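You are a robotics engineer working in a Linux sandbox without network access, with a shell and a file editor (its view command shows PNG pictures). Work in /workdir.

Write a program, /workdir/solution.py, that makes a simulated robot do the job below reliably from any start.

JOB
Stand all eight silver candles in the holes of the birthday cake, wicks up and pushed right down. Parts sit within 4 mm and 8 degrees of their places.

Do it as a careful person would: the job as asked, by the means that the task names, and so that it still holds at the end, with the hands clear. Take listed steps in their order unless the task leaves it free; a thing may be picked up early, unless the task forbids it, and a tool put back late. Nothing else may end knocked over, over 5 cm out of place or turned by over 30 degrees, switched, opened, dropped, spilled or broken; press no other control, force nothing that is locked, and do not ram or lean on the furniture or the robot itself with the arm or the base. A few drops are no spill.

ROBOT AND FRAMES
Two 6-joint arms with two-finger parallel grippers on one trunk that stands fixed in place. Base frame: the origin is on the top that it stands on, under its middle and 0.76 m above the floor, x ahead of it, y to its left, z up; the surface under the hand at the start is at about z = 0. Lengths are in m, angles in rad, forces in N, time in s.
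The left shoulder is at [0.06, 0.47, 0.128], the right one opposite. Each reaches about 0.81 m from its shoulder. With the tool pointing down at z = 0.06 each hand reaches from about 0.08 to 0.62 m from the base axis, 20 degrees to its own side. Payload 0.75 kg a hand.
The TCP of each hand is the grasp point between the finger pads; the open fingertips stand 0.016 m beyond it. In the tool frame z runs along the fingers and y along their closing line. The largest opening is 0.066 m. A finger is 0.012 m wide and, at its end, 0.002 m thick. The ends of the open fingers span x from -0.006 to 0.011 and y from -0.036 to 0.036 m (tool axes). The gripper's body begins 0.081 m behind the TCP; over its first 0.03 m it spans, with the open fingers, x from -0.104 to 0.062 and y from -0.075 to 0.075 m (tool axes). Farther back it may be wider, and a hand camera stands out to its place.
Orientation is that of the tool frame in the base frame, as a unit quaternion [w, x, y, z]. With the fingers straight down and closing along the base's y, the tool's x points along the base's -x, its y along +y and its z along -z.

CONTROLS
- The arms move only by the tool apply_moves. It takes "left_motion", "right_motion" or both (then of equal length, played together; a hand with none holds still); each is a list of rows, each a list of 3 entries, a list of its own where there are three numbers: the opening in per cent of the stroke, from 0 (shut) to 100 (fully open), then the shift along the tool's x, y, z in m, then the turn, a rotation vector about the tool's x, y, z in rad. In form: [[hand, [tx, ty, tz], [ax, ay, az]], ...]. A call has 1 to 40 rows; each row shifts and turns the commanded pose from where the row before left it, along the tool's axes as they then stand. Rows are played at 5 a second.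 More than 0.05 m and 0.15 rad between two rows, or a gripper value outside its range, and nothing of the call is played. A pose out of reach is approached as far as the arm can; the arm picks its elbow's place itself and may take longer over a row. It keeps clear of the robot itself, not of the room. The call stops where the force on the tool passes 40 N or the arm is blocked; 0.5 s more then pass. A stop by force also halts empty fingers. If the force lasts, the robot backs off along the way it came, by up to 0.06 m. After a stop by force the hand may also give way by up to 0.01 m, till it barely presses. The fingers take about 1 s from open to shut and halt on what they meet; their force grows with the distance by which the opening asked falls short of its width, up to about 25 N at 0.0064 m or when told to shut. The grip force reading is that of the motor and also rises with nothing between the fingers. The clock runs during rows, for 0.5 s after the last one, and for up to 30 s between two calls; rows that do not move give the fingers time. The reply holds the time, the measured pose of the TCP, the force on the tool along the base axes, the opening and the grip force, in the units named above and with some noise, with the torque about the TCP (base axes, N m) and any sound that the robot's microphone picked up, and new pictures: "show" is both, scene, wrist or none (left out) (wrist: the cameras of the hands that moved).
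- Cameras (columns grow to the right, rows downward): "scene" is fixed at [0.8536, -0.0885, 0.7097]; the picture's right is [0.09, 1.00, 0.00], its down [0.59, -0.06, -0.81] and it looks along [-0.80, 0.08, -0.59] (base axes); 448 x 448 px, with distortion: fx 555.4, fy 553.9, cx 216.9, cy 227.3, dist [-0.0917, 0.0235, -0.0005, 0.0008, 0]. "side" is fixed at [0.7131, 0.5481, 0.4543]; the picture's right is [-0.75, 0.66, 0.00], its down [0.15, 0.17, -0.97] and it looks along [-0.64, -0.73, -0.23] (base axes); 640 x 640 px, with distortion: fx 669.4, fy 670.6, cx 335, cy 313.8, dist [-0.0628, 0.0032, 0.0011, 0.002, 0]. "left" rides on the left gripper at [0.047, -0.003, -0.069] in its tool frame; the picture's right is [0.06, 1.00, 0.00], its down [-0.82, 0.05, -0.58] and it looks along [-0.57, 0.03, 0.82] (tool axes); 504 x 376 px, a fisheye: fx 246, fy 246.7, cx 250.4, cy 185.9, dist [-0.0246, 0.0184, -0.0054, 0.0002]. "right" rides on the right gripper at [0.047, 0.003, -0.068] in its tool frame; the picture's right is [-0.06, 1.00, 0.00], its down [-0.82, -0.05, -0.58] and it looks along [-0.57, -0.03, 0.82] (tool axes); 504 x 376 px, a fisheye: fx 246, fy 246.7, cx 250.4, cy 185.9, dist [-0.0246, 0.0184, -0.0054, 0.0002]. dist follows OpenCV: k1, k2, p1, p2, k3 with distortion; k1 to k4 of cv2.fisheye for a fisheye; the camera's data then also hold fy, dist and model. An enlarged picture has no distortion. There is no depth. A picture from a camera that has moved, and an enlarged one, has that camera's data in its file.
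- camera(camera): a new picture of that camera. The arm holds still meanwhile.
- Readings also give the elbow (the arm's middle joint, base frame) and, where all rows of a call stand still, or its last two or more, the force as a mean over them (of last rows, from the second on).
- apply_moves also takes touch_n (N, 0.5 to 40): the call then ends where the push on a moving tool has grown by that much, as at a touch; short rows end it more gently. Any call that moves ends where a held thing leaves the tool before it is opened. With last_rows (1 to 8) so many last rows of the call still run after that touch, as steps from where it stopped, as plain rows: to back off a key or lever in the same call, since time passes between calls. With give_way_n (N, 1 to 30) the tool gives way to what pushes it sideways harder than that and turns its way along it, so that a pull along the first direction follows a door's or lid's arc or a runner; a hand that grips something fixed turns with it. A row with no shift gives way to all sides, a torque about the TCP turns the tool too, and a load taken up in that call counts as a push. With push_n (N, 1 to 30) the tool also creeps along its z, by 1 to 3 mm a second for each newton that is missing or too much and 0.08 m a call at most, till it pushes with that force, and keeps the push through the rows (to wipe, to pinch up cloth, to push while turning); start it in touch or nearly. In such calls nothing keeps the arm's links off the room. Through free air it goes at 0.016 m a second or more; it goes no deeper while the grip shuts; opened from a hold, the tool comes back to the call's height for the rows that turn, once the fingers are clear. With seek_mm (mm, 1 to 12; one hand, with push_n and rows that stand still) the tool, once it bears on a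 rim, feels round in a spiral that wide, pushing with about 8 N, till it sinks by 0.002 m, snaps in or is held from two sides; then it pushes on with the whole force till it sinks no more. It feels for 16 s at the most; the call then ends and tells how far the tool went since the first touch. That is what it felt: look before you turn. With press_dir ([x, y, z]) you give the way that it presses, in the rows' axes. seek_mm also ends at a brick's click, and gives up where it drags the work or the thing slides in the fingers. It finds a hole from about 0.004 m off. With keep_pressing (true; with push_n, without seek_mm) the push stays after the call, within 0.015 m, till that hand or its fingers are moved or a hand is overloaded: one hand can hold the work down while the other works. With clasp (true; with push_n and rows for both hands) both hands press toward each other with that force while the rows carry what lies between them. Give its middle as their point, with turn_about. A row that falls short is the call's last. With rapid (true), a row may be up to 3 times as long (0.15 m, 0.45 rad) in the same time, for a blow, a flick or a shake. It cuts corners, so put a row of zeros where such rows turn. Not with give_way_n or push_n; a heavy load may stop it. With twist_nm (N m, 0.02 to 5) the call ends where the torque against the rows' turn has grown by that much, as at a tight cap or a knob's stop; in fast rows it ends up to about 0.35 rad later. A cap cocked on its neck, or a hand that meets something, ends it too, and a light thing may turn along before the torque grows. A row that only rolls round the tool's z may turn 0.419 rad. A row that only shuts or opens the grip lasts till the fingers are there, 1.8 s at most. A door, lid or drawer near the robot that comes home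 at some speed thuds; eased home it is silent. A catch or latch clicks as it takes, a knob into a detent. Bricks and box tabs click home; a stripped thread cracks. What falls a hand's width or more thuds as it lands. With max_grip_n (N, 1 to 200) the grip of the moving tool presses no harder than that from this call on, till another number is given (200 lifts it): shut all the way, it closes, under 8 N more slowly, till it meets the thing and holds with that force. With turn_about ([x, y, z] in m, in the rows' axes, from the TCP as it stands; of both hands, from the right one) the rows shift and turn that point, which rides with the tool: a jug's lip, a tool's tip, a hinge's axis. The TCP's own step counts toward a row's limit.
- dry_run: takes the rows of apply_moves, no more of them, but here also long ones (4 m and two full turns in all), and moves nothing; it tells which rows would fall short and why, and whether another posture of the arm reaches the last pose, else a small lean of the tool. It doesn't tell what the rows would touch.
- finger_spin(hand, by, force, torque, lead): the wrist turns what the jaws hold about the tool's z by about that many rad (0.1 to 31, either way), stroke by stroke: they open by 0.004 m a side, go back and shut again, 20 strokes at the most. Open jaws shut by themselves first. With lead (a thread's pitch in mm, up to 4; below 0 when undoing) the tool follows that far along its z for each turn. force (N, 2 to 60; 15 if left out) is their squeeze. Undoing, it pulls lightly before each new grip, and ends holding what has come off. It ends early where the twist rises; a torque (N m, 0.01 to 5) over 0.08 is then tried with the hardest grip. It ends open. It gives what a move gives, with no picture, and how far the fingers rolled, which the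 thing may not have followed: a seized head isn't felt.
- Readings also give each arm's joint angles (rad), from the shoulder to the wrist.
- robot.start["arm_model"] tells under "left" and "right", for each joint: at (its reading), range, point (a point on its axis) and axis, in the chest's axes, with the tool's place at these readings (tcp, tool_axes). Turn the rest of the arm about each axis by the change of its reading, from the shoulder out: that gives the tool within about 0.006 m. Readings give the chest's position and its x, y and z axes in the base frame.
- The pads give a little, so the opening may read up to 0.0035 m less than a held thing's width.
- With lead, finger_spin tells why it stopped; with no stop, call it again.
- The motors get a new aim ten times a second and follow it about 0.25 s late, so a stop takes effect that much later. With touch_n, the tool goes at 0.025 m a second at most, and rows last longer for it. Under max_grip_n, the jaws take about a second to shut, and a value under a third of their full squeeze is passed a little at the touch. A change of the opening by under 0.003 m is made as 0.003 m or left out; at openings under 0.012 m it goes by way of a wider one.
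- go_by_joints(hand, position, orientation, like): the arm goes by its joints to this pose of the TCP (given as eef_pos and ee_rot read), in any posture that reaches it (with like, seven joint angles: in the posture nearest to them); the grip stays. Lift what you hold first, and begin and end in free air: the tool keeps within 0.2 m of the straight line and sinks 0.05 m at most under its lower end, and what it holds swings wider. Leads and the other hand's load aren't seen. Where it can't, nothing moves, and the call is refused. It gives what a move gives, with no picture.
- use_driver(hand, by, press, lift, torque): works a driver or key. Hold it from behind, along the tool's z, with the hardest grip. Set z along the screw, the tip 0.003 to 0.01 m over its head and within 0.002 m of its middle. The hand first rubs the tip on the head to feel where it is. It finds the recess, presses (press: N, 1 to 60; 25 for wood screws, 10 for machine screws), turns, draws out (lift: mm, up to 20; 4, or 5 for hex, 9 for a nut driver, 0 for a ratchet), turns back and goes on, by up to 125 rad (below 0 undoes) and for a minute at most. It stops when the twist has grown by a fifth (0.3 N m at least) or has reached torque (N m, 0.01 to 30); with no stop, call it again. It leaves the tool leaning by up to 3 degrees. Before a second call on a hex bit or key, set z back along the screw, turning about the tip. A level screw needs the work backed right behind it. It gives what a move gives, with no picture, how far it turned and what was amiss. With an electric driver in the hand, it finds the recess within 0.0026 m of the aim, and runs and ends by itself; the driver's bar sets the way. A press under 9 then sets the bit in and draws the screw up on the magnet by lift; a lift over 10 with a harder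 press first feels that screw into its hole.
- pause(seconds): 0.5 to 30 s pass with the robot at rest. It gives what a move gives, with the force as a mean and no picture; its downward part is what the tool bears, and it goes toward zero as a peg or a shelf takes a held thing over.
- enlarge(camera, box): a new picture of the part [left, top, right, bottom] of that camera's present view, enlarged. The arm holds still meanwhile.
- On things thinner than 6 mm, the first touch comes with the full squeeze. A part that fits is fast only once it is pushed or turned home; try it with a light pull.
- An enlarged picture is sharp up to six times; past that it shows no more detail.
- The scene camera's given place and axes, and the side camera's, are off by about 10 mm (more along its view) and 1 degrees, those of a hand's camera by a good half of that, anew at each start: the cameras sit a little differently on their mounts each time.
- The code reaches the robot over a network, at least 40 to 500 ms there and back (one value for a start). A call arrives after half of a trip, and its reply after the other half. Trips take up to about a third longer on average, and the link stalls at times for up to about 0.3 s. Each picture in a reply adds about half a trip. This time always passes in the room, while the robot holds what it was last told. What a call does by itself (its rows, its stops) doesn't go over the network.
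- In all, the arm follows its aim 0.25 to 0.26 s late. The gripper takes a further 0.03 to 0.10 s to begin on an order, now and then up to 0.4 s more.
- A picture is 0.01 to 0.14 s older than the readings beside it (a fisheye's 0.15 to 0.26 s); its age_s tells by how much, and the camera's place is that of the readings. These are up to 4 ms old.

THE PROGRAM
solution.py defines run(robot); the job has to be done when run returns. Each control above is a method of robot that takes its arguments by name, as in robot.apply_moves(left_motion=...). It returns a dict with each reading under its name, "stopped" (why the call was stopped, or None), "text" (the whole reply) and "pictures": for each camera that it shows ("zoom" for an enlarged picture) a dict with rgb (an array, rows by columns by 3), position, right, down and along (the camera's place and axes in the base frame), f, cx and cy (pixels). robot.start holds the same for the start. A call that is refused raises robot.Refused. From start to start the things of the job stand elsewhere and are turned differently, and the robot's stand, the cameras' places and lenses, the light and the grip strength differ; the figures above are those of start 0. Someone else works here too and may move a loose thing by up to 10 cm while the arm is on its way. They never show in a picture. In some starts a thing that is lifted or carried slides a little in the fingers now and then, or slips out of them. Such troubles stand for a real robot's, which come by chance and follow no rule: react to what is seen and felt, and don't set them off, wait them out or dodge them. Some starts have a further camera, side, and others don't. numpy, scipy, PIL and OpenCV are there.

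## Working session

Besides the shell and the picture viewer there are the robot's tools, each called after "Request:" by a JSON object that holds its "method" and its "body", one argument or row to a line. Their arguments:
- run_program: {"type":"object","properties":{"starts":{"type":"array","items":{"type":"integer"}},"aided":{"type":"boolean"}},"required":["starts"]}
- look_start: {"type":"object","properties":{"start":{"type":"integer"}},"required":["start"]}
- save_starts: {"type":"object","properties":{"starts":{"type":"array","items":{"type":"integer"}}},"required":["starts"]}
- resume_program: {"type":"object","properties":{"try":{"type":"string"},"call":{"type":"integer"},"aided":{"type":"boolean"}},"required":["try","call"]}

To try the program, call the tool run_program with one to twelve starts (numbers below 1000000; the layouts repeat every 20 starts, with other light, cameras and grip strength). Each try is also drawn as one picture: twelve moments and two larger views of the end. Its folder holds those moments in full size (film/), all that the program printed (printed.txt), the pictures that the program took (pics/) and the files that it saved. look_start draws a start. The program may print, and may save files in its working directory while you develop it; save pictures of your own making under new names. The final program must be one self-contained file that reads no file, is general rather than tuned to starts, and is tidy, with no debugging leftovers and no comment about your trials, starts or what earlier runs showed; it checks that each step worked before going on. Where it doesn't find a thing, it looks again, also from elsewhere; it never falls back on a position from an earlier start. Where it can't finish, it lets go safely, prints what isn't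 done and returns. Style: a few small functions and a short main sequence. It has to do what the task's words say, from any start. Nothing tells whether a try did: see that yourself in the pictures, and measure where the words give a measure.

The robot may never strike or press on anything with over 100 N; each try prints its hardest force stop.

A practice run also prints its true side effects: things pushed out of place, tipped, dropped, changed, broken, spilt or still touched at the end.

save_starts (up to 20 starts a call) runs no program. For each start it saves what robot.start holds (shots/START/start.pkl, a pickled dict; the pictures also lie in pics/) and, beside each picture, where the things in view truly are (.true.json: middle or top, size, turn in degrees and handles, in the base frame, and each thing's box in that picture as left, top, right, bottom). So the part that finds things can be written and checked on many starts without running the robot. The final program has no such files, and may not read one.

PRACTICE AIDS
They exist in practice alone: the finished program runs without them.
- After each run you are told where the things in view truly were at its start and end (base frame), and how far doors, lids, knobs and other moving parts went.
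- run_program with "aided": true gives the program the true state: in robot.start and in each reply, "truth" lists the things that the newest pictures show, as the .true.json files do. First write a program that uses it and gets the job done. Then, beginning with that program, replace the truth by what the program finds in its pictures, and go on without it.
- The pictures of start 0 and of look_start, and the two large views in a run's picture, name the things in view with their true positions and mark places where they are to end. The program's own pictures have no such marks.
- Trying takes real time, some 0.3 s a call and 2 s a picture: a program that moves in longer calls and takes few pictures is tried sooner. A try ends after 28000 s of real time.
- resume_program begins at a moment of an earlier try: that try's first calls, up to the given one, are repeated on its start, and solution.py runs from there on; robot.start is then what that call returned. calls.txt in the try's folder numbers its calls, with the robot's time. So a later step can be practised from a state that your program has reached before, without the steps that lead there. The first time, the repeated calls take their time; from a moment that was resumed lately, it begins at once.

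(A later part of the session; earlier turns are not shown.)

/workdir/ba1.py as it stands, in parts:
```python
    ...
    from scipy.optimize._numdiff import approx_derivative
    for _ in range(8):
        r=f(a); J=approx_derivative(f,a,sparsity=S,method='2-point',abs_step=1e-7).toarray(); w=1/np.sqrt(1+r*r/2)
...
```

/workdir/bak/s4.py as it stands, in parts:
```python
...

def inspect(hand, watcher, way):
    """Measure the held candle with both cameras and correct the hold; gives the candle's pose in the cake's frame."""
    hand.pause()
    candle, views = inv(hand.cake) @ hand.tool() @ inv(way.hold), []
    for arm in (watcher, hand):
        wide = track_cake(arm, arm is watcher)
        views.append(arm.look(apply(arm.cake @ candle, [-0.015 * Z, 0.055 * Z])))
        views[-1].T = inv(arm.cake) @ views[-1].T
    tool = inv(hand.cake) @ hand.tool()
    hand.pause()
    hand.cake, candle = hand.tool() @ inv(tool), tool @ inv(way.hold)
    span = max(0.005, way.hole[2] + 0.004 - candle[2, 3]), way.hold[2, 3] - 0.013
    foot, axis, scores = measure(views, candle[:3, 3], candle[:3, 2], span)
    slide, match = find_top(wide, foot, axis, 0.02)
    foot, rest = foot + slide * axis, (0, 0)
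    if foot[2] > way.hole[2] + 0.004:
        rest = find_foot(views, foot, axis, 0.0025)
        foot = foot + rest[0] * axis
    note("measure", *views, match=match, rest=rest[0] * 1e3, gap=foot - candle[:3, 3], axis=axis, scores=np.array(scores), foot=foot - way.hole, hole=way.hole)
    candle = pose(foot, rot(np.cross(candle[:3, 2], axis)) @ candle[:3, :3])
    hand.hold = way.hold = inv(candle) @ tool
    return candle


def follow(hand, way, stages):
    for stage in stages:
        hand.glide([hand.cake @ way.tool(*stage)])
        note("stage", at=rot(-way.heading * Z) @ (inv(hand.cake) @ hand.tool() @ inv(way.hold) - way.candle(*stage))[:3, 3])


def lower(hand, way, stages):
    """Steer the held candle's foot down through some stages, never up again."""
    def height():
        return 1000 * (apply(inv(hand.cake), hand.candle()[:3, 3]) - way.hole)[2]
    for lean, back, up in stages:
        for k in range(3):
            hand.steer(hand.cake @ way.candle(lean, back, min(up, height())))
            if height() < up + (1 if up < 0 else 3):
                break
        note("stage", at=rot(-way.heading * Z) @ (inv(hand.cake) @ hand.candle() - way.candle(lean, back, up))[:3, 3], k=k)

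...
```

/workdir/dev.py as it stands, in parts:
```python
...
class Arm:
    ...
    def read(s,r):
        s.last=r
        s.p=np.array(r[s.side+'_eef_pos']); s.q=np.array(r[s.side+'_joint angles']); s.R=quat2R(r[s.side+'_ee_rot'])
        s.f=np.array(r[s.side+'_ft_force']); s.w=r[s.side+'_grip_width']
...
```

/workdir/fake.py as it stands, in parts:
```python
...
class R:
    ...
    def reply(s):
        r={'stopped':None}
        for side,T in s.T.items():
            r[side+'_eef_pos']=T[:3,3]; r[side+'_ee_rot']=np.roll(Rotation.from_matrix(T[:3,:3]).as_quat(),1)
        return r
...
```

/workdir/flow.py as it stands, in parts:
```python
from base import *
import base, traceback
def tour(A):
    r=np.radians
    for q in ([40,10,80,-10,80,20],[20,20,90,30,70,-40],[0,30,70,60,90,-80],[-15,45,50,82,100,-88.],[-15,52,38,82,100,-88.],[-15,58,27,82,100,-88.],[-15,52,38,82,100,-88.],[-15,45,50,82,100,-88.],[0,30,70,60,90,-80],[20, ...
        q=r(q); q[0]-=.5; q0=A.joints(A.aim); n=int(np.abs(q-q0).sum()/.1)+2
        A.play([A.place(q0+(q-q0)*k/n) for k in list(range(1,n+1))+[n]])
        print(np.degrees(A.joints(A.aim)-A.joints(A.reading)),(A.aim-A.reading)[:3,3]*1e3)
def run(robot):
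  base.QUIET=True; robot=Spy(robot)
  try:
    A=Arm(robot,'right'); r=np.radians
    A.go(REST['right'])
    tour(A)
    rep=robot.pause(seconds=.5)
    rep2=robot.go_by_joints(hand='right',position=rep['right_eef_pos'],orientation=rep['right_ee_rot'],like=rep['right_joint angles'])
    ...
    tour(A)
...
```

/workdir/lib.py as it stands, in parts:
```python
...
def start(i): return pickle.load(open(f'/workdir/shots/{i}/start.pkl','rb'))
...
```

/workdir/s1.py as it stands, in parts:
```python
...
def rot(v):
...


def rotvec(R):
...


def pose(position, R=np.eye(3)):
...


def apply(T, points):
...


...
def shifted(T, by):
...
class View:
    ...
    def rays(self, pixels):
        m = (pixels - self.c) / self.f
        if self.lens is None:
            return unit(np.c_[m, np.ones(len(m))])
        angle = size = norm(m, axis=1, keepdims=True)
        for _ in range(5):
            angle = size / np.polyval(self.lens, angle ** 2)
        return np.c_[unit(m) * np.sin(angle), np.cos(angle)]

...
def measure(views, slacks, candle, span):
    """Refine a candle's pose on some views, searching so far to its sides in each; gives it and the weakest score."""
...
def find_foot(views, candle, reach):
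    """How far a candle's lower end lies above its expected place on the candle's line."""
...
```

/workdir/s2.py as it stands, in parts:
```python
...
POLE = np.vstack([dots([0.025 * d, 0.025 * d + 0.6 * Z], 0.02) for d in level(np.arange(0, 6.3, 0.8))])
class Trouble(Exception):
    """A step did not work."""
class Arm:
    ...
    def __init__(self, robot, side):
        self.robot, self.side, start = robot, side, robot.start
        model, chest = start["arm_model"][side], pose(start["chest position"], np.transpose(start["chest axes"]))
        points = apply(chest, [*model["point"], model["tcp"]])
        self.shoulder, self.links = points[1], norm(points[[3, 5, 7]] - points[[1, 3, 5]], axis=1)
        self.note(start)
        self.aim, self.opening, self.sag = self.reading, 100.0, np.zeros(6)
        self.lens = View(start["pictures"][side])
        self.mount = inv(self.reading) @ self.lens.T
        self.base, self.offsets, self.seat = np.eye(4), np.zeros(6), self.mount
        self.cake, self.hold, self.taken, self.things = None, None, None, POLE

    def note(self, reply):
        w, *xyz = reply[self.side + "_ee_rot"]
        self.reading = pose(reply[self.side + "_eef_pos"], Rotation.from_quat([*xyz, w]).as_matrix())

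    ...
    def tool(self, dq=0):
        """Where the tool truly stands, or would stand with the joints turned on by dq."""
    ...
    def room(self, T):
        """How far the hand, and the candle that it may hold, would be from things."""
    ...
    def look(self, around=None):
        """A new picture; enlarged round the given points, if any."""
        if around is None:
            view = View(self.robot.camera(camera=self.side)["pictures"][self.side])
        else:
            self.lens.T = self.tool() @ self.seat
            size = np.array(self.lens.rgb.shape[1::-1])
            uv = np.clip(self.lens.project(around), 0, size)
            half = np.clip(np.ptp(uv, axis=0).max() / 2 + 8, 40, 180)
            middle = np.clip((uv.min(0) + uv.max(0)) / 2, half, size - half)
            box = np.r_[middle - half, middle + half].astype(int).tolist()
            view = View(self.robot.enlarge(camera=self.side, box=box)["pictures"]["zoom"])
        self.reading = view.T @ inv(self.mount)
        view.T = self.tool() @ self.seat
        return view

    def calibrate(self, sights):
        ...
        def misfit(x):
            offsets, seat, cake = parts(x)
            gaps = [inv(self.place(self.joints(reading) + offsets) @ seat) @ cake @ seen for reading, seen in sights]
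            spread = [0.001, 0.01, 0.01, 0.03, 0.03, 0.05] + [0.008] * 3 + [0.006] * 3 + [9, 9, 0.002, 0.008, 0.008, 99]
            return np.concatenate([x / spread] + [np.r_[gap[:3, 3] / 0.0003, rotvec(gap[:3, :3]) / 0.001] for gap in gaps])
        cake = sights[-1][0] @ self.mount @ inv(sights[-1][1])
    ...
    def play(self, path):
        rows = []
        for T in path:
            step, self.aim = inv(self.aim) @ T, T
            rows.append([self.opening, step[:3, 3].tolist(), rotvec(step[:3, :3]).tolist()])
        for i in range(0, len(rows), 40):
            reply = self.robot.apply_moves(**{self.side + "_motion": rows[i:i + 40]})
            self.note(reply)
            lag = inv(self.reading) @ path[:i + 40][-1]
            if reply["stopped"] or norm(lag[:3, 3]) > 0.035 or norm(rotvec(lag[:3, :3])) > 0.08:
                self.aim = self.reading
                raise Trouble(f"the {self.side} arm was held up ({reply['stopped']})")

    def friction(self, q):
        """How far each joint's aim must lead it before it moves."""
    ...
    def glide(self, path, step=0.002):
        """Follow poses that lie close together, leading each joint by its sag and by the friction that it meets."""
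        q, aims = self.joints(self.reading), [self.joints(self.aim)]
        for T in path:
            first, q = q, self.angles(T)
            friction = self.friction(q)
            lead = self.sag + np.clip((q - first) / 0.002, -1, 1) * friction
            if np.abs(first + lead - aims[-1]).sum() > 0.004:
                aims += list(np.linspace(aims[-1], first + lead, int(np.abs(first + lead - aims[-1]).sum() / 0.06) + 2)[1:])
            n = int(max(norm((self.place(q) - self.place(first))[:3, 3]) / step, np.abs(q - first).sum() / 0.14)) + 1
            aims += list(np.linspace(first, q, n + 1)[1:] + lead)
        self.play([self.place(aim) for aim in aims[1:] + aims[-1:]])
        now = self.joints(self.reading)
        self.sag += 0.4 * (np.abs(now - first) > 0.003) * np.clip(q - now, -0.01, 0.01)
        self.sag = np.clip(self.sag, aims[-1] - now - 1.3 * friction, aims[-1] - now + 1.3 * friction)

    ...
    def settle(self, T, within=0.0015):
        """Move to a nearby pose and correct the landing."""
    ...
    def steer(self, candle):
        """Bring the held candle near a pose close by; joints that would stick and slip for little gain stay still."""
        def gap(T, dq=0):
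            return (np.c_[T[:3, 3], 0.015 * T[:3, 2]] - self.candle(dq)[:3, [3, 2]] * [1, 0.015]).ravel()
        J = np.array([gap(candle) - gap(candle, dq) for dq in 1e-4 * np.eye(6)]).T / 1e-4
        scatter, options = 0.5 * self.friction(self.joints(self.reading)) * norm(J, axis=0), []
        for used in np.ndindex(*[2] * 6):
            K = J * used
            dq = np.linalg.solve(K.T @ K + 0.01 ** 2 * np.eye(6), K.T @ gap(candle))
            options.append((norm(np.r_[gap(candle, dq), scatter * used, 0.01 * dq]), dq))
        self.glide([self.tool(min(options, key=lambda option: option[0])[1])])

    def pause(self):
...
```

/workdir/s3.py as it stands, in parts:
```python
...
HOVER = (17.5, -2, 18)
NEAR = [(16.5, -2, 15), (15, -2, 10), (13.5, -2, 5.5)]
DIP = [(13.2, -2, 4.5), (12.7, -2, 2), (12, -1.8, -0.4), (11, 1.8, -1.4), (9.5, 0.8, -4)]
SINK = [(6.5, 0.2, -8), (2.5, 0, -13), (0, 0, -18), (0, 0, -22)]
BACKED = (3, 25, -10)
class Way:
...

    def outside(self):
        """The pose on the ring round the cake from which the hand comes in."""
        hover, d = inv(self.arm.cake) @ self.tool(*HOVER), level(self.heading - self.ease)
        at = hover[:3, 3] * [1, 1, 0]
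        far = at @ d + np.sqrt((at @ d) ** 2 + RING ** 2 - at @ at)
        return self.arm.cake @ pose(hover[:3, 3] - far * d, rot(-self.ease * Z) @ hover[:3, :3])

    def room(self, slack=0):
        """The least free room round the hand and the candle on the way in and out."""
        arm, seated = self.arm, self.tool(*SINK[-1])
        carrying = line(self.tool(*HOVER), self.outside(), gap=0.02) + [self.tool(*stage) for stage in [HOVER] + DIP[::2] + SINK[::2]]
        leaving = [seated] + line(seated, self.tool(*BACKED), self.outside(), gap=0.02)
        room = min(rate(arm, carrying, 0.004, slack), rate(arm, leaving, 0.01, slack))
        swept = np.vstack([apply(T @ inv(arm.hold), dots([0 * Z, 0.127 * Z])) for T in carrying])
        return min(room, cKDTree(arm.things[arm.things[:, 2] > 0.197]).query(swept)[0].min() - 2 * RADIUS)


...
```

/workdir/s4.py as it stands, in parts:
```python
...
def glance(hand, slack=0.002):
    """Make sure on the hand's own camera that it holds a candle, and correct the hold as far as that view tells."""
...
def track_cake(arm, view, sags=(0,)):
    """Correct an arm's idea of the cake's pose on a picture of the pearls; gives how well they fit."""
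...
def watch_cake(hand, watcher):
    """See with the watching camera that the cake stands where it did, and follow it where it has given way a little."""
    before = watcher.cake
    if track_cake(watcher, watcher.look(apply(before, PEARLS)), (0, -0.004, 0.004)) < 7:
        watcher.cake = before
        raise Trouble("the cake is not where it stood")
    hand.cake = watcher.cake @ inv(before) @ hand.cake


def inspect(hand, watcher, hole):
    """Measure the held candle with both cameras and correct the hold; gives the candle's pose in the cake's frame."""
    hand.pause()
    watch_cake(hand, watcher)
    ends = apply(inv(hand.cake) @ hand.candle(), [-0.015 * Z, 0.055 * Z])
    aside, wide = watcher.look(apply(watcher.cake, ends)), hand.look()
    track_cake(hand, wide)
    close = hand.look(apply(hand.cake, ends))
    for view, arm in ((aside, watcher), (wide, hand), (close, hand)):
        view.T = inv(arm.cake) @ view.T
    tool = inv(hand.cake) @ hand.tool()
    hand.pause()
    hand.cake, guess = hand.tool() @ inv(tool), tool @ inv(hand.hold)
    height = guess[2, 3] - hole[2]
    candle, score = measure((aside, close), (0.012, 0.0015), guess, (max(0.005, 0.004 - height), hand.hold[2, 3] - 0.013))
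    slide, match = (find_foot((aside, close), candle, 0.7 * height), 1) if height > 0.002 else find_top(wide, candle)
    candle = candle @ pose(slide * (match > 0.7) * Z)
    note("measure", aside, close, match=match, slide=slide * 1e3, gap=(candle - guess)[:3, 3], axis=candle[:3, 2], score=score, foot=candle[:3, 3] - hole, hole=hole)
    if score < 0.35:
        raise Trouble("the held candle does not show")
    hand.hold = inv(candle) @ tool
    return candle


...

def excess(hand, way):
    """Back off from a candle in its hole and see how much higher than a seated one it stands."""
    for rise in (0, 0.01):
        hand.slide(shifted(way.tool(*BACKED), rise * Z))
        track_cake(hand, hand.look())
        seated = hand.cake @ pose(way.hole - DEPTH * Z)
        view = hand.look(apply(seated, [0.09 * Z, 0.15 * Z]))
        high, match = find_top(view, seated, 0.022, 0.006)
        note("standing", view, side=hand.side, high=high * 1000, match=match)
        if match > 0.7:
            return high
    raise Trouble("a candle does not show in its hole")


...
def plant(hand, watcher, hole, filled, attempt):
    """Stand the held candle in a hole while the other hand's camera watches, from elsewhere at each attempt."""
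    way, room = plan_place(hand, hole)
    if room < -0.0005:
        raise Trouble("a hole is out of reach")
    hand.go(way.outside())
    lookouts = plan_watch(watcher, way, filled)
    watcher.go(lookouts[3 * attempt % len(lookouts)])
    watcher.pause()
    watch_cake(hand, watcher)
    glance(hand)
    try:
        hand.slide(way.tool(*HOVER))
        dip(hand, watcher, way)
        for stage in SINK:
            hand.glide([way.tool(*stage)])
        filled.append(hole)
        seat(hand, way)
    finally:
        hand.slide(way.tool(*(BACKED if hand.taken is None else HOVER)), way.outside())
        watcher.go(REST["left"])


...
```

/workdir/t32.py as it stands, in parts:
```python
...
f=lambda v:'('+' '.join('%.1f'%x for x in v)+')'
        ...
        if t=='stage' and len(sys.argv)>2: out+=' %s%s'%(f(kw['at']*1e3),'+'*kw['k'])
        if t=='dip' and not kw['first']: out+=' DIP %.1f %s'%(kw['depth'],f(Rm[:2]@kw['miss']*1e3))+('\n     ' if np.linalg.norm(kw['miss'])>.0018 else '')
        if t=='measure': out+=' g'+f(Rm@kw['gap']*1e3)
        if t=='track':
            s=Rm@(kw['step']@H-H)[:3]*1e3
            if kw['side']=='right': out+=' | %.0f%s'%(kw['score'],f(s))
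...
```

```bash
cd /workdir && mkdir -p bak2 && cp s1.py s2.py s3.py s4.py bak2/ && python - <<'EOF'
import re
def sub(f,a,b):
    s=open(f).read(); assert s.count(a)==1,(f,a,s.count(a)); open(f,'w').write(s.replace(a,b))
sub('s2.py','''        self.aim, self.opening, self.sag = self.reading, 100.0, np.zeros(6)
''','''        self.aim, self.opening, self.sag, self.push = self.reading, 100.0, np.zeros(6), np.zeros(6)
''')
sub('s2.py','''        self.cake, self.hold, self.taken, self.things = None, None, None, POLE
''','''        self.cake, self.hold, self.taken, self.things = None, None, None, POLE
        # Rows count from the commanded pose, which no reading tells: command the pose that is read.
        self.note(robot.go_by_joints(hand=side, position=start[side + "_eef_pos"], orientation=start[side + "_ee_rot"],
                                     like=start[side + "_joint angles"]))
''')
sub('s2.py','''        self.reading = view.T @ inv(self.mount)
''','')
sub('s2.py','rotvec(gap[:3, :3]) / 0.001]','rotvec(gap[:3, :3]) / 0.0015]')
sub('s2.py','''                self.aim = self.reading
''','''                self.aim, self.push = self.reading, np.zeros(6)
''')
sub('s2.py','''            friction = self.friction(q)
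            lead = self.sag + np.clip((q - first) / 0.002, -1, 1) * friction
''','''            friction, idle = self.friction(q), aims[-1] - self.push - q
            self.push = np.clip((q - first) / 0.002, -1, 1) * friction
            lead = np.where(np.abs(q - first) > 1e-5, self.sag + self.push, idle)
''')
sub('s2.py','''        self.sag += 0.4 * (np.abs(now - first) > 0.003) * np.clip''','''        self.sag += 0.4 * (np.minimum(np.abs(now - first), np.abs(q - first)) > 0.003) * np.clip''')
sub('s2.py','''option[0])[1])])''','''option[0])[1])], 0.005)''')
sub('s3.py','''DIP = [(13.2, -2, 4.5), (12.7, -2, 2), (12, -1.8, -0.4), (11, 1.8, -1.4), (9.5, 0.8, -4)]
''','''DIP = [(13.2, -2, 4.5), (12.7, -2, 2), (12, -2, -1.4)]
DRAWN = (11, 1.6, -2.8)
ENTERED = (9.5, 0.8, -4)
''')
sub('s3.py','[HOVER] + DIP[::2] + SINK[::2]','[HOVER, ENTERED] + DIP[::2] + SINK[::2]')
sub('s3.py','''    def outside(self):''','''    def height(self):
        """How far the held candle's foot is above the hole's mouth, in mm."""
        return 1000 * (apply(inv(self.arm.cake), self.arm.candle()[:3, 3]) - self.hole)[2]

    def outside(self):''')
s=open('s4.py').read()
a=s.index('def inspect('); b=s.index('def excess(')
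s=s[:a]+'''def inspect(hand, watcher, way):
    """Measure the held candle with both cameras and correct the hold; gives how far its line passes from the hole's mouth."""
    watch_cake(hand, watcher)
    hand.pause()
    ends = apply(inv(hand.cake) @ hand.candle(), [-0.015 * Z, 0.055 * Z])
    aside = watcher.look(apply(watcher.cake, ends))
    wide, close = hand.look(), hand.look(apply(hand.cake, ends))
    track_cake(hand, wide)
    for view, arm in ((aside, watcher), (close, hand)):
        view.T = inv(arm.cake) @ view.T
    guess, height = inv(hand.cake) @ hand.candle(), way.height() / 1000
    candle, score = measure((aside, close), (0.012, 0.0015), guess, (max(0.005, 0.004 - height), hand.hold[2, 3] - 0.013))
    slide = find_foot((aside, close), candle, 0.7 * height) if height > 0.002 else 0
    candle = candle @ pose(slide * Z)
    note("measure", aside, close, match=1, slide=slide * 1e3, gap=(candle - guess)[:3, 3], axis=candle[:3, 2], score=score, foot=candle[:3, 3] - way.hole, hole=way.hole)
    if score < 0.35:
        raise Trouble("the held candle does not show")
    hand.hold = inv(hand.cake @ candle) @ hand.tool()
    note("dip", depth=-way.height(), miss=candle[:3, 3] - way.height() / 1000 * candle[:3, 2] - way.hole, hole=way.hole, first=height > 0.002)
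    return norm(np.cross(way.hole - candle[:3, 3], candle[:3, 2]))


def lower(hand, way, stages):
    """Steer the held candle's foot down through some stages."""
    for lean, back, up in stages:
        for k in range(3):
            hand.steer(way.candle(lean, back, min(up, max(way.height(), 3))))
            if way.height() < up + (1 if up < 0 else 3):
                break
        note("stage", at=rot(-way.heading * Z) @ (hand.candle() - way.candle(lean, back, up))[:3, 3], k=k)


def dip(hand, watcher, way):
    """Try to bring the held candle's foot a few millimetres into the hole; a foot that misses it makes the cake sink."""
    inspect(hand, watcher, way)
    if way.room(6) < -0.003:
        raise Trouble("the candle has turned in the fingers")
    unloaded = watcher.cake[2, 3]
    lower(hand, way, NEAR)
    inspect(hand, watcher, way)
    for _ in range(3):
        lower(hand, way, DIP)
        hand.steer(way.candle(*DRAWN))
        note("stage", at=rot(-way.heading * Z) @ (hand.candle() - way.candle(*DRAWN))[:3, 3], k=0, drawn=True)
        if way.height() < -1:
            break
    for _ in range(3):
        if inspect(hand, watcher, way) > 0.0018 or watcher.cake[2, 3] < unloaded - 0.002:
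            return False
        if way.height() < -2.5:
            return True
        lower(hand, way, [ENTERED])
    return False


def enter(hand, watcher, way):
    """Bring the held candle deep into the hole."""
    for _ in range(4):
        hand.settle(way.tool(*HOVER), 0.005)
        if dip(hand, watcher, way):
            return [hand.glide([way.tool(*stage)]) for stage in SINK]
        note("missed")
        hand.slide(shifted(hand.tool(), 0.012 * Z))
    raise Trouble("a candle would not go into its hole")


'''+s[b:]
s=s.replace('''        hand.slide(way.tool(*HOVER))
        dip(hand, watcher, way)
        for stage in SINK:
            hand.glide([way.tool(*stage)])
''','''        enter(hand, watcher, way)
''')
open('s4.py','w').write(s)
sub('flow_H.py','''        hand.slide(way.tool(*HOVER))
        dip(hand,watcher,way)
        if n<4: hand.slide(shifted(hand.tool(), 0.012 * Z), way.tool(*HOVER), way.outside())
    for stage in SINK: hand.glide([way.tool(*stage)])
''','''        if n==7: enter(hand,watcher,way); break
        hand.settle(way.tool(*HOVER),.005)
        if not dip(hand,watcher,way): note('missed')
        hand.slide(shifted(hand.tool(), 0.012 * Z), way.tool(*HOVER), way.outside())
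''')
sub('flow_H.py','range(5)','range(8)')
sub('t32.py',"""        if t=='dip' and not kw['first']: out+=' DIP %.1f %s'%(kw['depth'],f(Rm[:2]@kw['miss']*1e3))+('\\n     ' if np.linalg.norm(kw['miss'])>.0018 else '')""","""        if t=='dip' and not kw['first']: out+=' DIP %.1f %s'%(kw['depth'],f(Rm[:2]@kw['miss']*1e3))
        if t=='missed': out+=' MISSED'
        if t=='learn': out+=' misfit %.2f'%kw['misfit']
        if t=='stage' and kw.get('drawn'): out+='D' if len(sys.argv)>2 else ' D'+f(kw['at']*1e3)""")
sub('t32.py',"out+=' g'+f(Rm@kw['gap']*1e3)","out+=' g'+f(Rm@kw['gap']*1e3)+'z%.0f'%(kw['foot'][2]*1e3)")
EOF
cp flow_H.py flow.py; cat fake.py | head -40; cat t19.py
```

```text
# kinematic dry run: no pictures
import sys
import base
from base import *
from lib import start, truth
class R:
    def __init__(s,i):
        s.start=start(i); s.T={}; s.n=0; s.rows=0
        for side in('left','right'):
            w,*xyz=s.start[side+'_ee_rot']; s.T[side]=pose(s.start[side+'_eef_pos'],Rotation.from_quat([*xyz,w]).as_matrix())
        s.trace=[]
    def reply(s):
        r={'stopped':None}
        for side,T in s.T.items():
            r[side+'_eef_pos']=T[:3,3]; r[side+'_ee_rot']=np.roll(Rotation.from_matrix(T[:3,:3]).as_quat(),1)
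        return r
    def apply_moves(s,**kw):
        s.n+=1
        for side in s.T:
            for g,t,a in kw.get(side+'_motion',[]):
                assert norm(t)<=.05 and norm(a)<=.15,(t,a)
                s.T[side]=s.T[side]@pose(t,rot(a)); s.trace.append((side,g,s.T[side])); s.rows+=1
        return s.reply()
    def pause(s,seconds): return s.reply()
from fake import *
base.QUIET=True
R.Refused=KeyError
for i in map(int,sys.argv[1:]):
    r=R(i); T=[t for t in truth(i) if 'size' in t]
    y=max(t['centre'][1] for t in T if 'pearl' in t['name'])-0.0805
    row=np.array(sorted([t['centre'] for t in T if 'silver' in t['name']],key=lambda c:c[1]))*[1,1,0]
    cake=pose([0.47,y,0])
    base.sight=lambda arm: [(arm.reading,inv(cake)@arm.reading@arm.mount)]
    Arm.look=lambda s,around=None: None
    base.find_row=lambda v,c:(row[8-c:],np.ones(c))
    base.spot_candle=lambda v,spot,reach:spot
    base.glance=lambda *h:0
    base.track_cake=base.watch_cake=lambda *a:0
    base.find_top=lambda *a:(0,1)
    base.inspect=lambda hand,w,hole: pose(hole-.004*Z)
    out=[]
    def note(tag,*v,**kw):
        if tag=='hole': out.append('|'+kw['name'])
        if tag=='way' and kw['room']<15: out.append('way%.0f'%kw['room'])
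        if tag=='plan': out.append('%d(%.0f)'%(round(kw['heading']),kw['room']))
        if tag=='go' and (kw['bows']>40 or kw['room']<15): out.append('GO-%s:%d/%d/%d'%(kw['side'],kw['room'],kw['enough'],kw['bows']))
    base.note=note
    base.run(r)
    print(i,r.n,r.rows,*out,flush=True)
```

```bash
cd /workdir && python - <<'EOF'
def sub(f,a,b):
    s=open(f).read(); assert s.count(a)==1,(f,a,s.count(a)); open(f,'w').write(s.replace(a,b))
sub('s4.py','''    before = watcher.cake
''','''    watcher.pause()
    before = watcher.cake
''')
sub('s4.py','''    watcher.pause()
    watch_cake(hand, watcher)
    glance(hand)
''','''    watch_cake(hand, watcher)
    glance(hand)
''')
sub('fake.py','''    def pause(s,seconds): return s.reply()''','''    def pause(s,seconds): return s.reply()
    def go_by_joints(s,**kw): return s.reply()''')
sub('t19.py','''lambda hand,w,hole: pose(hole-.004*Z)''','''lambda hand,w,way: 0''')
EOF
python t19.py 0
```

```text
0 326 3543 |H way2 way4 135(16) way4 |G 20(16) |F 30(16) |E 25(16) |D 30(16) |C 40(16) |B 50(16) |A 55(16)
```

Request:
{"method": "run_program", "body": {
  "starts": [37,40,41,39],
  "aided": true
}}

```text
start 37: the program ran to its end; ended at 600 s after 389 calls; force stops 0; side effects: none; picture: runs/043_start37/film.png
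truly, at the start (base frame, m): silver birthday candle middle [0.215, 0.179, 0.072], turned 178.0 degrees; silver birthday candle middle [0.213, 0.137, 0.072], turned 178.0 degrees; silver birthday candle middle [0.211, 0.095, 0.072], turned 178.0 degrees; silver birthday candle middle [0.21, 0.053, 0.072], turned 178.0 degrees; silver birthday candle middle [0.208, 0.011, 0.072], turned 178.0 degrees; silver birthday candle middle [0.207, -0.031, 0.072], turned 178.0 degrees; silver birthday candle middle [0.205, -0.073, 0.072], turned 178.0 degrees; silver birthday candle middle [0.203, -0.115, 0.072], turned 178.0 degrees; blue flip cap middle [0.172, -0.621, 0.197], turned to 170.0 degrees (shut 0.0, open 170.0); camera power button middle [0.242, -0.448, 0.06], slid to -0.0 (shut 0.0, open 0.002); blue shaker lid middle [0.124, -0.629, 0.179], turned 180.0 degrees; camera shutter button middle [0.218, -0.441, 0.06], slid to -0.0 (shut 0.0, open 0.002); pearl cake pick middle [0.496, 0.011, 0.237], turned 90.0 degrees; black compact camera middle [0.25, -0.45, 0.03], turned -15.0 degrees; camera battery flap middle [0.2, -0.437, 0.029], turned to 0.0 degrees (shut 0.0, open 110.0); camera wrist strap middle [0.359, -0.472, 0.002]
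truly, at the end (base frame, m): silver birthday candle middle [0.215, 0.179, 0.072], turned 178.0 degrees; silver birthday candle middle [0.213, 0.137, 0.072], turned 178.0 degrees; silver birthday candle middle [0.212, 0.095, 0.072], turned 178.0 degrees; silver birthday candle middle [0.211, 0.053, 0.072], turned 178.0 degrees; silver birthday candle middle [0.209, 0.011, 0.072], turned 178.0 degrees; silver birthday candle middle [0.208, -0.031, 0.072], turned 178.0 degrees; silver birthday candle middle [0.206, -0.073, 0.072], turned 178.0 degrees; silver birthday candle middle [0.521, -0.139, 0.229], turned -172.0 degrees; pearl cake pick middle [0.5, -0.138, 0.242], turned -86.0 degrees; pearl cake pick middle [0.561, -0.073, 0.252], turned -10.0 degrees; chocolate birthday cake middle [0.47, -0.071, 0.157], turned 0.0 degrees; pearl cake pick middle [0.509, 0.009, 0.236], turned 78.0 degrees; glass cake stand middle [0.47, -0.07, 0.053], turned -180.0 degrees; brass candle snuffer middle [0.348, -0.367, 0.018], turned -2.0 degrees; wooden candle block middle [0.21, 0.032, 0.016], turned -92.0 degrees; clean fork middle [0.56, -0.48, 0.008], turned -93.0 degrees
truly, parts that move: blue flip cap turns from 0 (shut) to 170 (open) degrees: 170 at the start, 170 to 170 on the way, 170 at the end; camera power button slides from 0 (shut) to 2 (open) mm: -0 at the start, -0 to -0 on the way, -0 at the end; camera shutter button slides from 0 (shut) to 2 (open) mm: -0 at the start, -0 to -0 on the way, -0 at the end; camera battery flap turns from 0 (shut) to 110 (open) degrees: 0 at the start, 0 to 0 on the way, 0 at the end; lighter safety slide slides from 0 (shut) to 8 (open) mm: -0 at the start, -0 to -0 on the way, -0 at the end; lighter trigger slides from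 0 (shut) to 7 (open) mm: -0 at the start, -0 to -0 on the way, -0 at the end; phone side button slides from 0 (shut) to 1 (open) mm: -0 at the start, -0 to -0 on the way, -0 at the end

start 40: the program ran to its end; ended at 390 s after 237 calls; force stops 0; side effects: candle is still touched; pearl pick is still touched; picture: runs/043_start40/film.png
truly, at the start (base frame, m): silver birthday candle middle [0.203, 0.124, 0.072], turned 179.0 degrees; silver birthday candle middle [0.202, 0.082, 0.072], turned 179.0 degrees; silver birthday candle middle [0.202, 0.04, 0.072], turned 179.0 degrees; silver birthday candle middle [0.201, -0.002, 0.072], turned 179.0 degrees; silver birthday candle middle [0.2, -0.044, 0.072], turned 179.0 degrees; silver birthday candle middle [0.199, -0.086, 0.072], turned 179.0 degrees; silver birthday candle middle [0.199, -0.128, 0.072], turned 179.0 degrees; silver birthday candle middle [0.198, -0.17, 0.072], turned 179.0 degrees; pearl cake pick middle [0.496, -0.138, 0.242], turned -90.0 degrees; pearl cake pick middle [0.496, 0.01, 0.237], turned 90.0 degrees; chocolate birthday cake middle [0.47, -0.07, 0.157], turned 0.0 degrees; pearl cake pick middle [0.561, -0.066, 0.252], turned 0.0 degrees; greeting card middle [0.501, 0.52, 0.074], turned -85.0 degrees; black mobile phone middle [0.29, 0.44, 0.005], turned -80.0 degrees; phone side button middle [0.324, 0.408, 0.005], slid to -0.0 (shut 0.0, open 0.001); glass cake stand middle [0.47, -0.07, 0.053], turned 180.0 degrees
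truly, at the end (base frame, m): silver birthday candle middle [0.203, 0.124, 0.072], turned 179.0 degrees; silver birthday candle middle [0.202, 0.082, 0.072], turned 179.0 degrees; silver birthday candle middle [0.202, 0.04, 0.072], turned 179.0 degrees; silver birthday candle middle [0.201, -0.002, 0.072], turned 179.0 degrees; silver birthday candle middle [0.2, -0.044, 0.072], turned 179.0 degrees; silver birthday candle middle [0.2, -0.086, 0.072], turned 179.0 degrees; silver birthday candle middle [0.199, -0.128, 0.072], turned 179.0 degrees; silver birthday candle middle [0.509, -0.152, 0.26], turned 96.0 degrees; pearl cake pick middle [0.47, -0.125, 0.236], turned -122.0 degrees; pearl cake pick middle [0.563, -0.057, 0.246], turned 11.0 degrees; chocolate birthday cake middle [0.472, -0.068, 0.153], turned 1.0 degrees; pearl cake pick middle [0.508, 0.013, 0.231], turned 80.0 degrees; glass cake stand middle [0.47, -0.07, 0.053], turned -180.0 degrees; wooden candle block middle [0.201, -0.023, 0.016], turned -91.0 degrees; glass cake dome middle [0.83, -0.07, 0.102], turned 180.0 degrees; brass candle snuffer middle [0.348, -0.367, 0.018], turned -2.0 degrees
truly, parts that move: phone side button slides from 0 (shut) to 1 (open) mm: -0 at the start, -0 to -0 on the way, -0 at the end; lighter trigger slides from 0 (shut) to 7 (open) mm: -0 at the start, -0 to -0 on the way, -0 at the end; camera shutter button slides from 0 (shut) to 2 (open) mm: -0 at the start, -0 to -0 on the way, -0 at the end; lighter safety slide slides from 0 (shut) to 8 (open) mm: -0 at the start, -0 to -0 on the way, -0 at the end; camera power button slides from 0 (shut) to 2 (open) mm: -0 at the start, -0 to -0 on the way, -0 at the end; camera battery flap turns from 0 (shut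) to 110 (open) degrees: 0 at the start, 0 to 0 on the way, 0 at the end; blue flip cap turns from 0 (shut) to 170 (open) degrees: 170 at the start, 170 to 170 on the way, 170 at the end
Traceback (most recent call last):
  File "<string>", line 818, in dip
  File "<string>", line 781, in inspect
  File "<string>", line 775, in watch_cake
base.Trouble: the cake is not where it stood

start 41: the program ran to its end; ended at 586 s after 384 calls; force stops 0; side effects: none; picture: runs/043_start41/film.png
truly, at the start (base frame, m): silver birthday candle middle [0.179, 0.108, 0.072], turned -167.0 degrees; silver birthday candle middle [0.189, 0.067, 0.072], turned -167.0 degrees; silver birthday candle middle [0.198, 0.026, 0.072], turned -167.0 degrees; silver birthday candle middle [0.208, -0.014, 0.072], turned -167.0 degrees; silver birthday candle middle [0.218, -0.055, 0.072], turned -167.0 degrees; silver birthday candle middle [0.227, -0.096, 0.072], turned -167.0 degrees; silver birthday candle middle [0.237, -0.137, 0.072], turned -167.0 degrees; silver birthday candle middle [0.246, -0.178, 0.072], turned -167.0 degrees; pearl cake pick middle [0.496, -0.138, 0.242], turned -90.0 degrees; pearl cake pick middle [0.496, 0.01, 0.237], turned 90.0 degrees; chocolate birthday cake middle [0.47, -0.07, 0.157], turned 0.0 degrees; pearl cake pick middle [0.561, -0.066, 0.252], turned 0.0 degrees; wooden candle block middle [0.213, -0.035, 0.016], turned -77.0 degrees; glass cake stand middle [0.47, -0.07, 0.053], turned 180.0 degrees; lighter safety slide middle [0.285, -0.28, 0.011], slid to -0.0 (shut 0.0, open 0.008); red candle lighter middle [0.305, -0.304, 0.011], turned 20.0 degrees
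truly, at the end (base frame, m): silver birthday candle middle [0.179, 0.108, 0.072], turned -167.0 degrees; silver birthday candle middle [0.189, 0.067, 0.072], turned -167.0 degrees; silver birthday candle middle [0.198, 0.026, 0.072], turned -167.0 degrees; silver birthday candle middle [0.208, -0.014, 0.072], turned -167.0 degrees; silver birthday candle middle [0.218, -0.055, 0.072], turned -167.0 degrees; silver birthday candle middle [0.227, -0.096, 0.072], turned -167.0 degrees; silver birthday candle middle [0.237, -0.137, 0.072], turned -167.0 degrees; silver birthday candle middle [0.52, -0.138, 0.229], turned -168.0 degrees; pearl cake pick middle [0.498, -0.138, 0.242], turned -89.0 degrees; pearl cake pick middle [0.561, -0.066, 0.252], turned 1.0 degrees; chocolate birthday cake middle [0.47, -0.07, 0.157], turned 0.0 degrees; pearl cake pick middle [0.499, 0.01, 0.236], turned 88.0 degrees; glass cake stand middle [0.47, -0.07, 0.053], turned 180.0 degrees; wooden candle block middle [0.213, -0.035, 0.016], turned -77.0 degrees; brass candle snuffer middle [0.348, -0.367, 0.018], turned -2.0 degrees; lighter trigger middle [0.289, -0.314, 0.011], slid to -0.0 (shut 0.0, open 0.007)
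truly, parts that move: lighter safety slide slides from 0 (shut) to 8 (open) mm: -0 at the start, -0 to -0 on the way, -0 at the end; phone side button slides from 0 (shut) to 1 (open) mm: -0 at the start, -0 to -0 on the way, -0 at the end; lighter trigger slides from 0 (shut) to 7 (open) mm: -0 at the start, -0 to -0 on the way, -0 at the end; camera shutter button slides from 0 (shut) to 2 (open) mm: -0 at the start, -0 to -0 on the way, -0 at the end; camera power button slides from 0 (shut) to 2 (open) mm: -0 at the start, -0 to -0 on the way, -0 at the end; camera battery flap turns from 0 (shut) to 110 (open) degrees: 0 at the start, 0 to 0 on the way, 0 at the end; blue flip cap turns from 0 (shut) to 170 (open) degrees: 170 at the start, 170 to 170 on the way, 170 at the end

start 39: the program ran to its end; ended at 689 s after 387 calls; force stops 0; side effects: none; picture: runs/043_start39/film.png
truly, at the start (base frame, m): silver birthday candle middle [0.251, 0.138, 0.072], turned 160.0 degrees; silver birthday candle middle [0.236, 0.099, 0.072], turned 160.0 degrees; silver birthday candle middle [0.222, 0.059, 0.072], turned 160.0 degrees; silver birthday candle middle [0.207, 0.02, 0.072], turned 160.0 degrees; silver birthday candle middle [0.192, -0.019, 0.072], turned 160.0 degrees; silver birthday candle middle [0.178, -0.059, 0.072], turned 160.0 degrees; silver birthday candle middle [0.163, -0.098, 0.072], turned 160.0 degrees; silver birthday candle middle [0.148, -0.138, 0.072], turned 160.0 degrees; pearl cake pick middle [0.496, -0.138, 0.242], turned -90.0 degrees; chocolate birthday cake middle [0.47, -0.07, 0.157], turned 0.0 degrees; pearl cake pick middle [0.496, 0.01, 0.237], turned 90.0 degrees; pearl cake pick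 middle [0.561, -0.066, 0.252], turned 0.0 degrees; greeting card middle [0.501, 0.52, 0.074], turned -85.0 degrees; black mobile phone middle [0.29, 0.44, 0.005], turned -80.0 degrees; phone side button middle [0.324, 0.408, 0.005], slid to -0.0 (shut 0.0, open 0.001); glass cake stand middle [0.47, -0.07, 0.053], turned 180.0 degrees
truly, at the end (base frame, m): silver birthday candle middle [0.251, 0.138, 0.072], turned 160.0 degrees; silver birthday candle middle [0.236, 0.099, 0.072], turned 160.0 degrees; silver birthday candle middle [0.222, 0.059, 0.072], turned 160.0 degrees; silver birthday candle middle [0.207, 0.02, 0.072], turned 160.0 degrees; silver birthday candle middle [0.192, -0.019, 0.072], turned 160.0 degrees; silver birthday candle middle [0.178, -0.059, 0.072], turned 160.0 degrees; silver birthday candle middle [0.163, -0.098, 0.072], turned 160.0 degrees; silver birthday candle middle [0.52, -0.138, 0.229], turned 116.0 degrees; pearl cake pick middle [0.494, -0.138, 0.242], turned -92.0 degrees; pearl cake pick middle [0.561, -0.069, 0.252], turned -4.0 degrees; chocolate birthday cake middle [0.47, -0.071, 0.157], turned 0.0 degrees; pearl cake pick middle [0.504, 0.009, 0.236], turned 83.0 degrees; glass cake stand middle [0.47, -0.07, 0.053], turned 180.0 degrees; brass candle snuffer middle [0.348, -0.367, 0.018], turned -2.0 degrees; wooden candle block middle [0.2, 0.0, 0.016], turned -110.0 degrees; clean fork middle [0.56, -0.48, 0.008], turned -93.0 degrees
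truly, parts that move: phone side button slides from 0 (shut) to 1 (open) mm: -0 at the start, -0 to -0 on the way, -0 at the end; lighter safety slide slides from 0 (shut) to 8 (open) mm: -0 at the start, -0 to -0 on the way, -0 at the end; lighter trigger slides from 0 (shut) to 7 (open) mm: -0 at the start, -0 to -0 on the way, -0 at the end; camera shutter button slides from 0 (shut) to 2 (open) mm: -0 at the start, -0 to -0 on the way, -0 at the end; camera power button slides from 0 (shut) to 2 (open) mm: -0 at the start, -0 to -0 on the way, -0 at the end; camera battery flap turns from 0 (shut) to 110 (open) degrees: 0 at the start, 0 to 0 on the way, 0 at the end; blue flip cap turns from 0 (shut) to 170 (open) degrees: 170 at the start, 170 to 170 on the way, 170 at the end
```

```bash
cd /workdir && python t32.py 043
```

```text
043_start37 misfit 0.44 misfit 0.51
 | 2(0.1 -0.4 -0.1) g(-0.8 0.1 -0.6)z15 CAKE(0.0 0.1 -0.9) | 3(0.6 0.1 -0.2) g(-1.9 -0.1 4.6)z12 D(5.0 0.9 -1.9) CAKE(-0.3 -0.0 0.7) | 7(0.3 -0.8 -0.0) g(-3.0 -1.4 -0.5)z-5 DIP 5.4 (-0.4 0.8)
 | 1(-0.1 0.3 0.5) g(1.0 0.3 -1.8)z16 | 2(0.1 -0.2 -0.1) g(-1.0 0.6 4.1)z10 D(3.2 0.8 -1.3) | 6(0.2 0.0 -0.1) g(-0.3 -0.4 -0.1)z-4 DIP 3.7 (-0.2 0.6)
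 | 1(0.1 -1.0 0.2) g(-3.2 -0.9 -0.3)z18 | 2(-0.1 -0.4 0.2) g(-0.0 0.2 -0.1)z5 D(-0.9 0.1 4.0) D(3.6 1.1 1.9) D(3.8 0.8 -0.3) | 4(-0.1 -0.2 0.4) g(-2.1 -0.3 -0.4)z-4 DIP 3.5 (-0.2 0.8)
 | 0(-1.2 -0.3 -0.7) g(-0.6 0.1 1.2)z18 | 2(0.0 -0.4 0.0) g(0.0 0.1 -0.3)z5 D(2.1 0.8 0.9) | 4(0.1 -0.2 0.1) g(0.2 -0.1 0.0)z-2 DIP 1.6 (0.2 1.0) | 5(-0.2 -0.1 0.0) g(-0.3 -0.0 -0.0)z-4 DIP 3.6 (-0.3 0.4)
 CAKE(-0.4 0.1 0.7) | 1(0.2 -0.9 1.3) g(-0.5 0.5 1.0)z19 | 3(0.7 -0.1 -0.4) g(-0.4 0.1 3.6)z9 D(2.8 0.6 0.1) | 6(-0.9 0.7 -0.2) g(-1.3 -0.5 -0.2)z-3 DIP 2.6 (-0.4 0.2)
 | 1(-0.5 -0.2 -0.4) g(-0.2 -0.0 0.4)z16 | 2(-0.2 0.1 -0.0) g(-1.3 -0.0 4.4)z11 D(2.5 0.5 0.4) | 6(0.0 0.0 0.3) g(-0.7 -0.4 -0.1)z-3 DIP 2.8 (-0.4 0.3)
 | 0(-0.6 -0.2 -1.4) g(-0.1 0.0 0.3)z18 | 2(-0.1 -0.5 -0.0) g(0.2 0.1 -0.1)z4 D(1.5 0.5 -1.2) | 4(0.0 -0.2 0.6) g(0.6 -0.4 0.1)z-5 DIP 4.7 (-0.4 0.5)
 | 0(-0.6 -0.4 0.9) g(0.1 0.3 1.1)z19 | 3(0.1 -0.1 -0.8) g(-1.4 0.0 3.8)z10 D(3.4 0.6 0.4) | 5(0.7 0.2 -0.9) g(-1.2 -0.3 -0.3)z-1 DIP 1.0 (0.0 0.3) | 5(-0.5 -0.2 0.4) g(0.4 -0.0 0.1)z-1 DIP 0.8 (-0.1 0.3) CAKE(-0.2 -0.0 -1.3) | 6(0.3 -0.0 0.7) g(1.1 0.0 0.2)z-4 DIP 3.7 (-0.2 0.4) | 10(-0.0 0.1 0.4)
043_start39 misfit 0.43 misfit 0.62
 CAKE(-0.4 0.2 0.9) | 2(-0.4 0.8 -0.3) g(-2.1 0.3 -0.5)z14 | 4(-0.6 0.2 -0.4) g(0.1 0.0 -1.8)z5 D(2.3 1.4 0.6) | 6(0.6 -0.7 0.2) g(0.2 -0.9 0.0)z-2 DIP 2.0 (-0.1 0.9) | 7(-0.1 -0.2 0.4) g(2.0 -0.4 0.5)z-4 DIP 4.4 (0.2 0.2)
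 | 2(0.5 0.1 -0.6) g(-2.1 -0.1 1.7)z17 | 5(0.4 0.0 -0.2) g(0.7 0.3 -0.5)z4 D(2.2 1.0 -2.7) | 8(-0.8 0.1 0.0) g(0.5 -0.3 0.1)z-5 DIP 5.2 (0.2 1.3)
 CAKE(-0.6 0.7 0.4) | 2(0.7 -0.2 -0.5) g(-2.0 1.1 2.2)z19 | 6(1.0 -0.4 -0.5) g(1.4 0.2 -1.5)z5 D(1.4 0.5 0.5) | 7(-0.8 0.4 0.3) g(0.9 -0.1 0.2)z-2 DIP 2.3 (-0.1 0.7) | 8(0.3 -0.1 0.1) g(3.1 0.4 0.6)z-5 DIP 4.7 (0.1 0.7)
 | 2(-0.3 0.5 -0.9) g(-1.0 0.4 2.7)z19 | 5(-0.5 0.3 0.4) g(-0.5 -0.6 -0.6)z2 D(3.1 1.2 0.2) | 6(-0.0 -0.1 -0.1) g(-0.7 -0.8 -0.1)z-3 DIP 2.5 (-0.4 0.8)
 | 2(0.3 0.7 -1.3) g(-1.8 0.1 3.8)z23 | 5(0.8 -0.4 -0.1) g(0.6 0.1 -0.9)z3 D(1.9 0.6 0.9) | 7(-0.1 0.1 0.0) g(-0.1 0.1 -0.0)z-1 DIP 1.1 (-0.1 0.8) | 8(0.3 -0.4 0.0) g(0.9 -0.0 0.1)z-5 DIP 4.5 (-0.4 0.3)
 | 2(-0.4 0.6 -1.1) g(-4.9 0.1 4.1)z21 | 5(-0.1 0.5 -0.7) g(-0.4 -0.4 -1.2)z4 D(2.2 0.0 -6.0) | 7(-0.6 -0.8 1.1) g(0.4 -0.5 0.1)z-9 DIP 9.1 (-0.4 0.6)
 | 2(0.3 1.4 -1.7) g(-2.6 0.2 5.1)z23 | 4(-0.3 0.7 0.4) g(0.5 -0.3 -0.5)z4 D(1.5 0.0 1.4) | 6(-0.0 0.4 -0.5) g(-0.2 0.5 -0.0)z-0 DIP 0.4 (-0.2 0.2) | 7(-0.0 -0.2 0.6) g(0.8 0.1 0.1)z-6 DIP 6.0 (-0.1 0.9)
 | 1(-1.0 -0.3 0.1) g(-3.5 0.1 6.5)z24 | 5(0.1 -0.0 -0.3) g(0.4 -0.4 -0.8)z4 D(2.3 -0.4 -0.4) | 7(0.1 0.1 -0.4) g(-0.6 -0.0 -0.1)z-3 DIP 3.4 (-0.4 -0.3) | 10(0.3 -0.1 0.4)
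043_start40 misfit 0.45 misfit 0.59
 CAKE(0.4 0.2 -0.9) CAKE(0.6 -0.3 -0.2) | 6(-0.7 -0.3 -0.1) g(0.2 0.1 0.9)z16 | 10(-0.1 -0.4 0.2) g(-0.3 -0.4 -0.0)z3 D(2.1 0.4 0.9) | 10(0.4 0.5 -0.5) g(1.0 -0.6 0.3)z-2 DIP 1.6 (0.8 -0.0) | 10(0.3 0.1 -0.0) g(0.6 -0.7 0.2)z-3 DIP 3.1 (0.2 0.0)
 | 5(-0.3 -0.2 -0.2) g(-0.3 0.1 0.5)z18 | 11(0.4 0.0 0.2) g(-0.0 -0.3 -0.3)z4 D(1.0 0.3 2.3) D(0.7 0.2 0.8) | 11(-0.3 0.0 -0.0) g(0.9 0.2 0.2)z-2 DIP 1.6 (-0.1 0.7) | 11(-0.6 0.4 0.0) g(1.6 -0.4 0.3)z-6 DIP 6.2 (-0.1 0.5)
 | 4(-0.0 -0.7 -0.3) g(0.1 0.4 0.8)z21 | 5(0.3 -0.3 0.5) g(-0.2 -0.2 0.6)z6 D(1.2 0.1 1.6) CAKE(0.7 -0.6 -1.6) | 5(-1.0 1.6 0.6) g(-0.3 0.8 -0.1)z-1 DIP 0.5 (-0.4 0.3) CAKE(0.1 -0.3 -2.2) | 7(-0.6 0.3 1.1) g(-0.3 -0.6 0.0)z-0 DIP 0.2 (-2.6 0.8) MISSED
 CAKE(0.0 0.1 3.9) CAKE(0.7 -1.2 -0.1) | 5(0.2 -0.1 -0.7) g(0.1 0.8 1.7)z22 CAKE(-1.5 -0.8 -6.1)
043_start41 misfit 0.44 misfit 0.63
 CAKE(0.6 0.6 0.6) | 3(-0.0 -1.9 -0.3) g(-0.0 0.5 1.1)z15 | 5(0.2 -1.8 0.1) g(1.4 -0.1 -0.4)z4 D(2.1 0.2 1.2) | 9(-0.5 -0.1 0.1) g(-0.1 0.1 -0.0)z-2 DIP 1.5 (0.2 0.4) | 11(0.1 -0.2 -0.2) g(2.8 0.2 0.6)z-6 DIP 5.8 (-0.1 0.4)
 | 4(0.1 0.0 -0.2) g(0.2 0.4 0.4)z17 | 8(-0.8 0.5 0.4) g(-1.0 -0.5 -0.1)z3 D(0.8 0.6 -3.8) | 11(0.2 -0.5 0.4) g(2.5 -0.8 0.5)z-7 DIP 6.7 (-0.4 0.5)
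 | 3(0.4 0.7 -0.9) g(-1.2 -0.3 1.0)z19 | 6(-1.0 -0.2 1.3) g(0.5 0.1 0.6)z3 D(1.4 0.1 0.2) | 8(-0.1 -0.1 0.3) g(0.4 0.1 0.1)z-2 DIP 2.3 (-0.3 0.5) | 8(0.3 -0.1 0.1) g(4.3 -0.1 1.0)z-5 DIP 5.2 (0.3 0.9)
 | 3(-0.4 -0.1 0.5) g(-3.8 0.2 5.8)z21 | 5(-0.5 0.1 -0.1) g(-0.4 0.0 0.4)z7 D(1.5 -0.2 2.8) D(1.8 0.5 -1.4) | 10(0.8 -0.2 -0.3) g(0.9 0.8 0.2)z-4 DIP 3.8 (0.2 1.5)
 | 3(-0.1 0.6 -1.1) g(-2.7 0.4 4.4)z23 | 7(-0.0 0.2 -0.5) g(-0.3 -0.3 2.0)z9 D(2.7 0.2 -0.5) | 9(0.1 -0.6 0.6) g(-0.2 0.2 -0.0)z-3 DIP 3.5 (0.1 1.1)
 | 3(0.1 1.0 -1.3) g(-2.2 0.0 3.0)z21 | 7(0.1 0.4 -0.5) g(0.5 -0.3 -1.9)z4 D(1.3 0.4 0.1) | 9(0.0 0.0 0.4) g(0.6 -0.1 0.1)z-3 DIP 3.1 (-0.3 0.4)
 | 3(-0.2 0.8 -1.4) g(-2.3 0.1 2.1)z20 | 7(0.2 -0.7 1.0) g(1.4 -0.1 -0.6)z4 D(0.2 -0.2 5.1) D(1.4 1.1 -0.9) | 9(-0.2 -0.1 0.3) g(0.9 -0.4 0.2)z-4 DIP 3.5 (-0.1 1.0)
 | 3(0.5 0.3 -1.4) g(-2.1 0.2 3.3)z20 | 7(0.1 0.0 0.1) g(0.7 -0.3 0.3)z3 D(0.9 -0.4 5.3) D(1.8 0.4 -0.3) | 9(-0.0 -0.3 0.3) g(0.6 0.5 0.1)z-3 DIP 3.3 (0.2 1.1) | 10(0.1 -0.1 -0.0)
```

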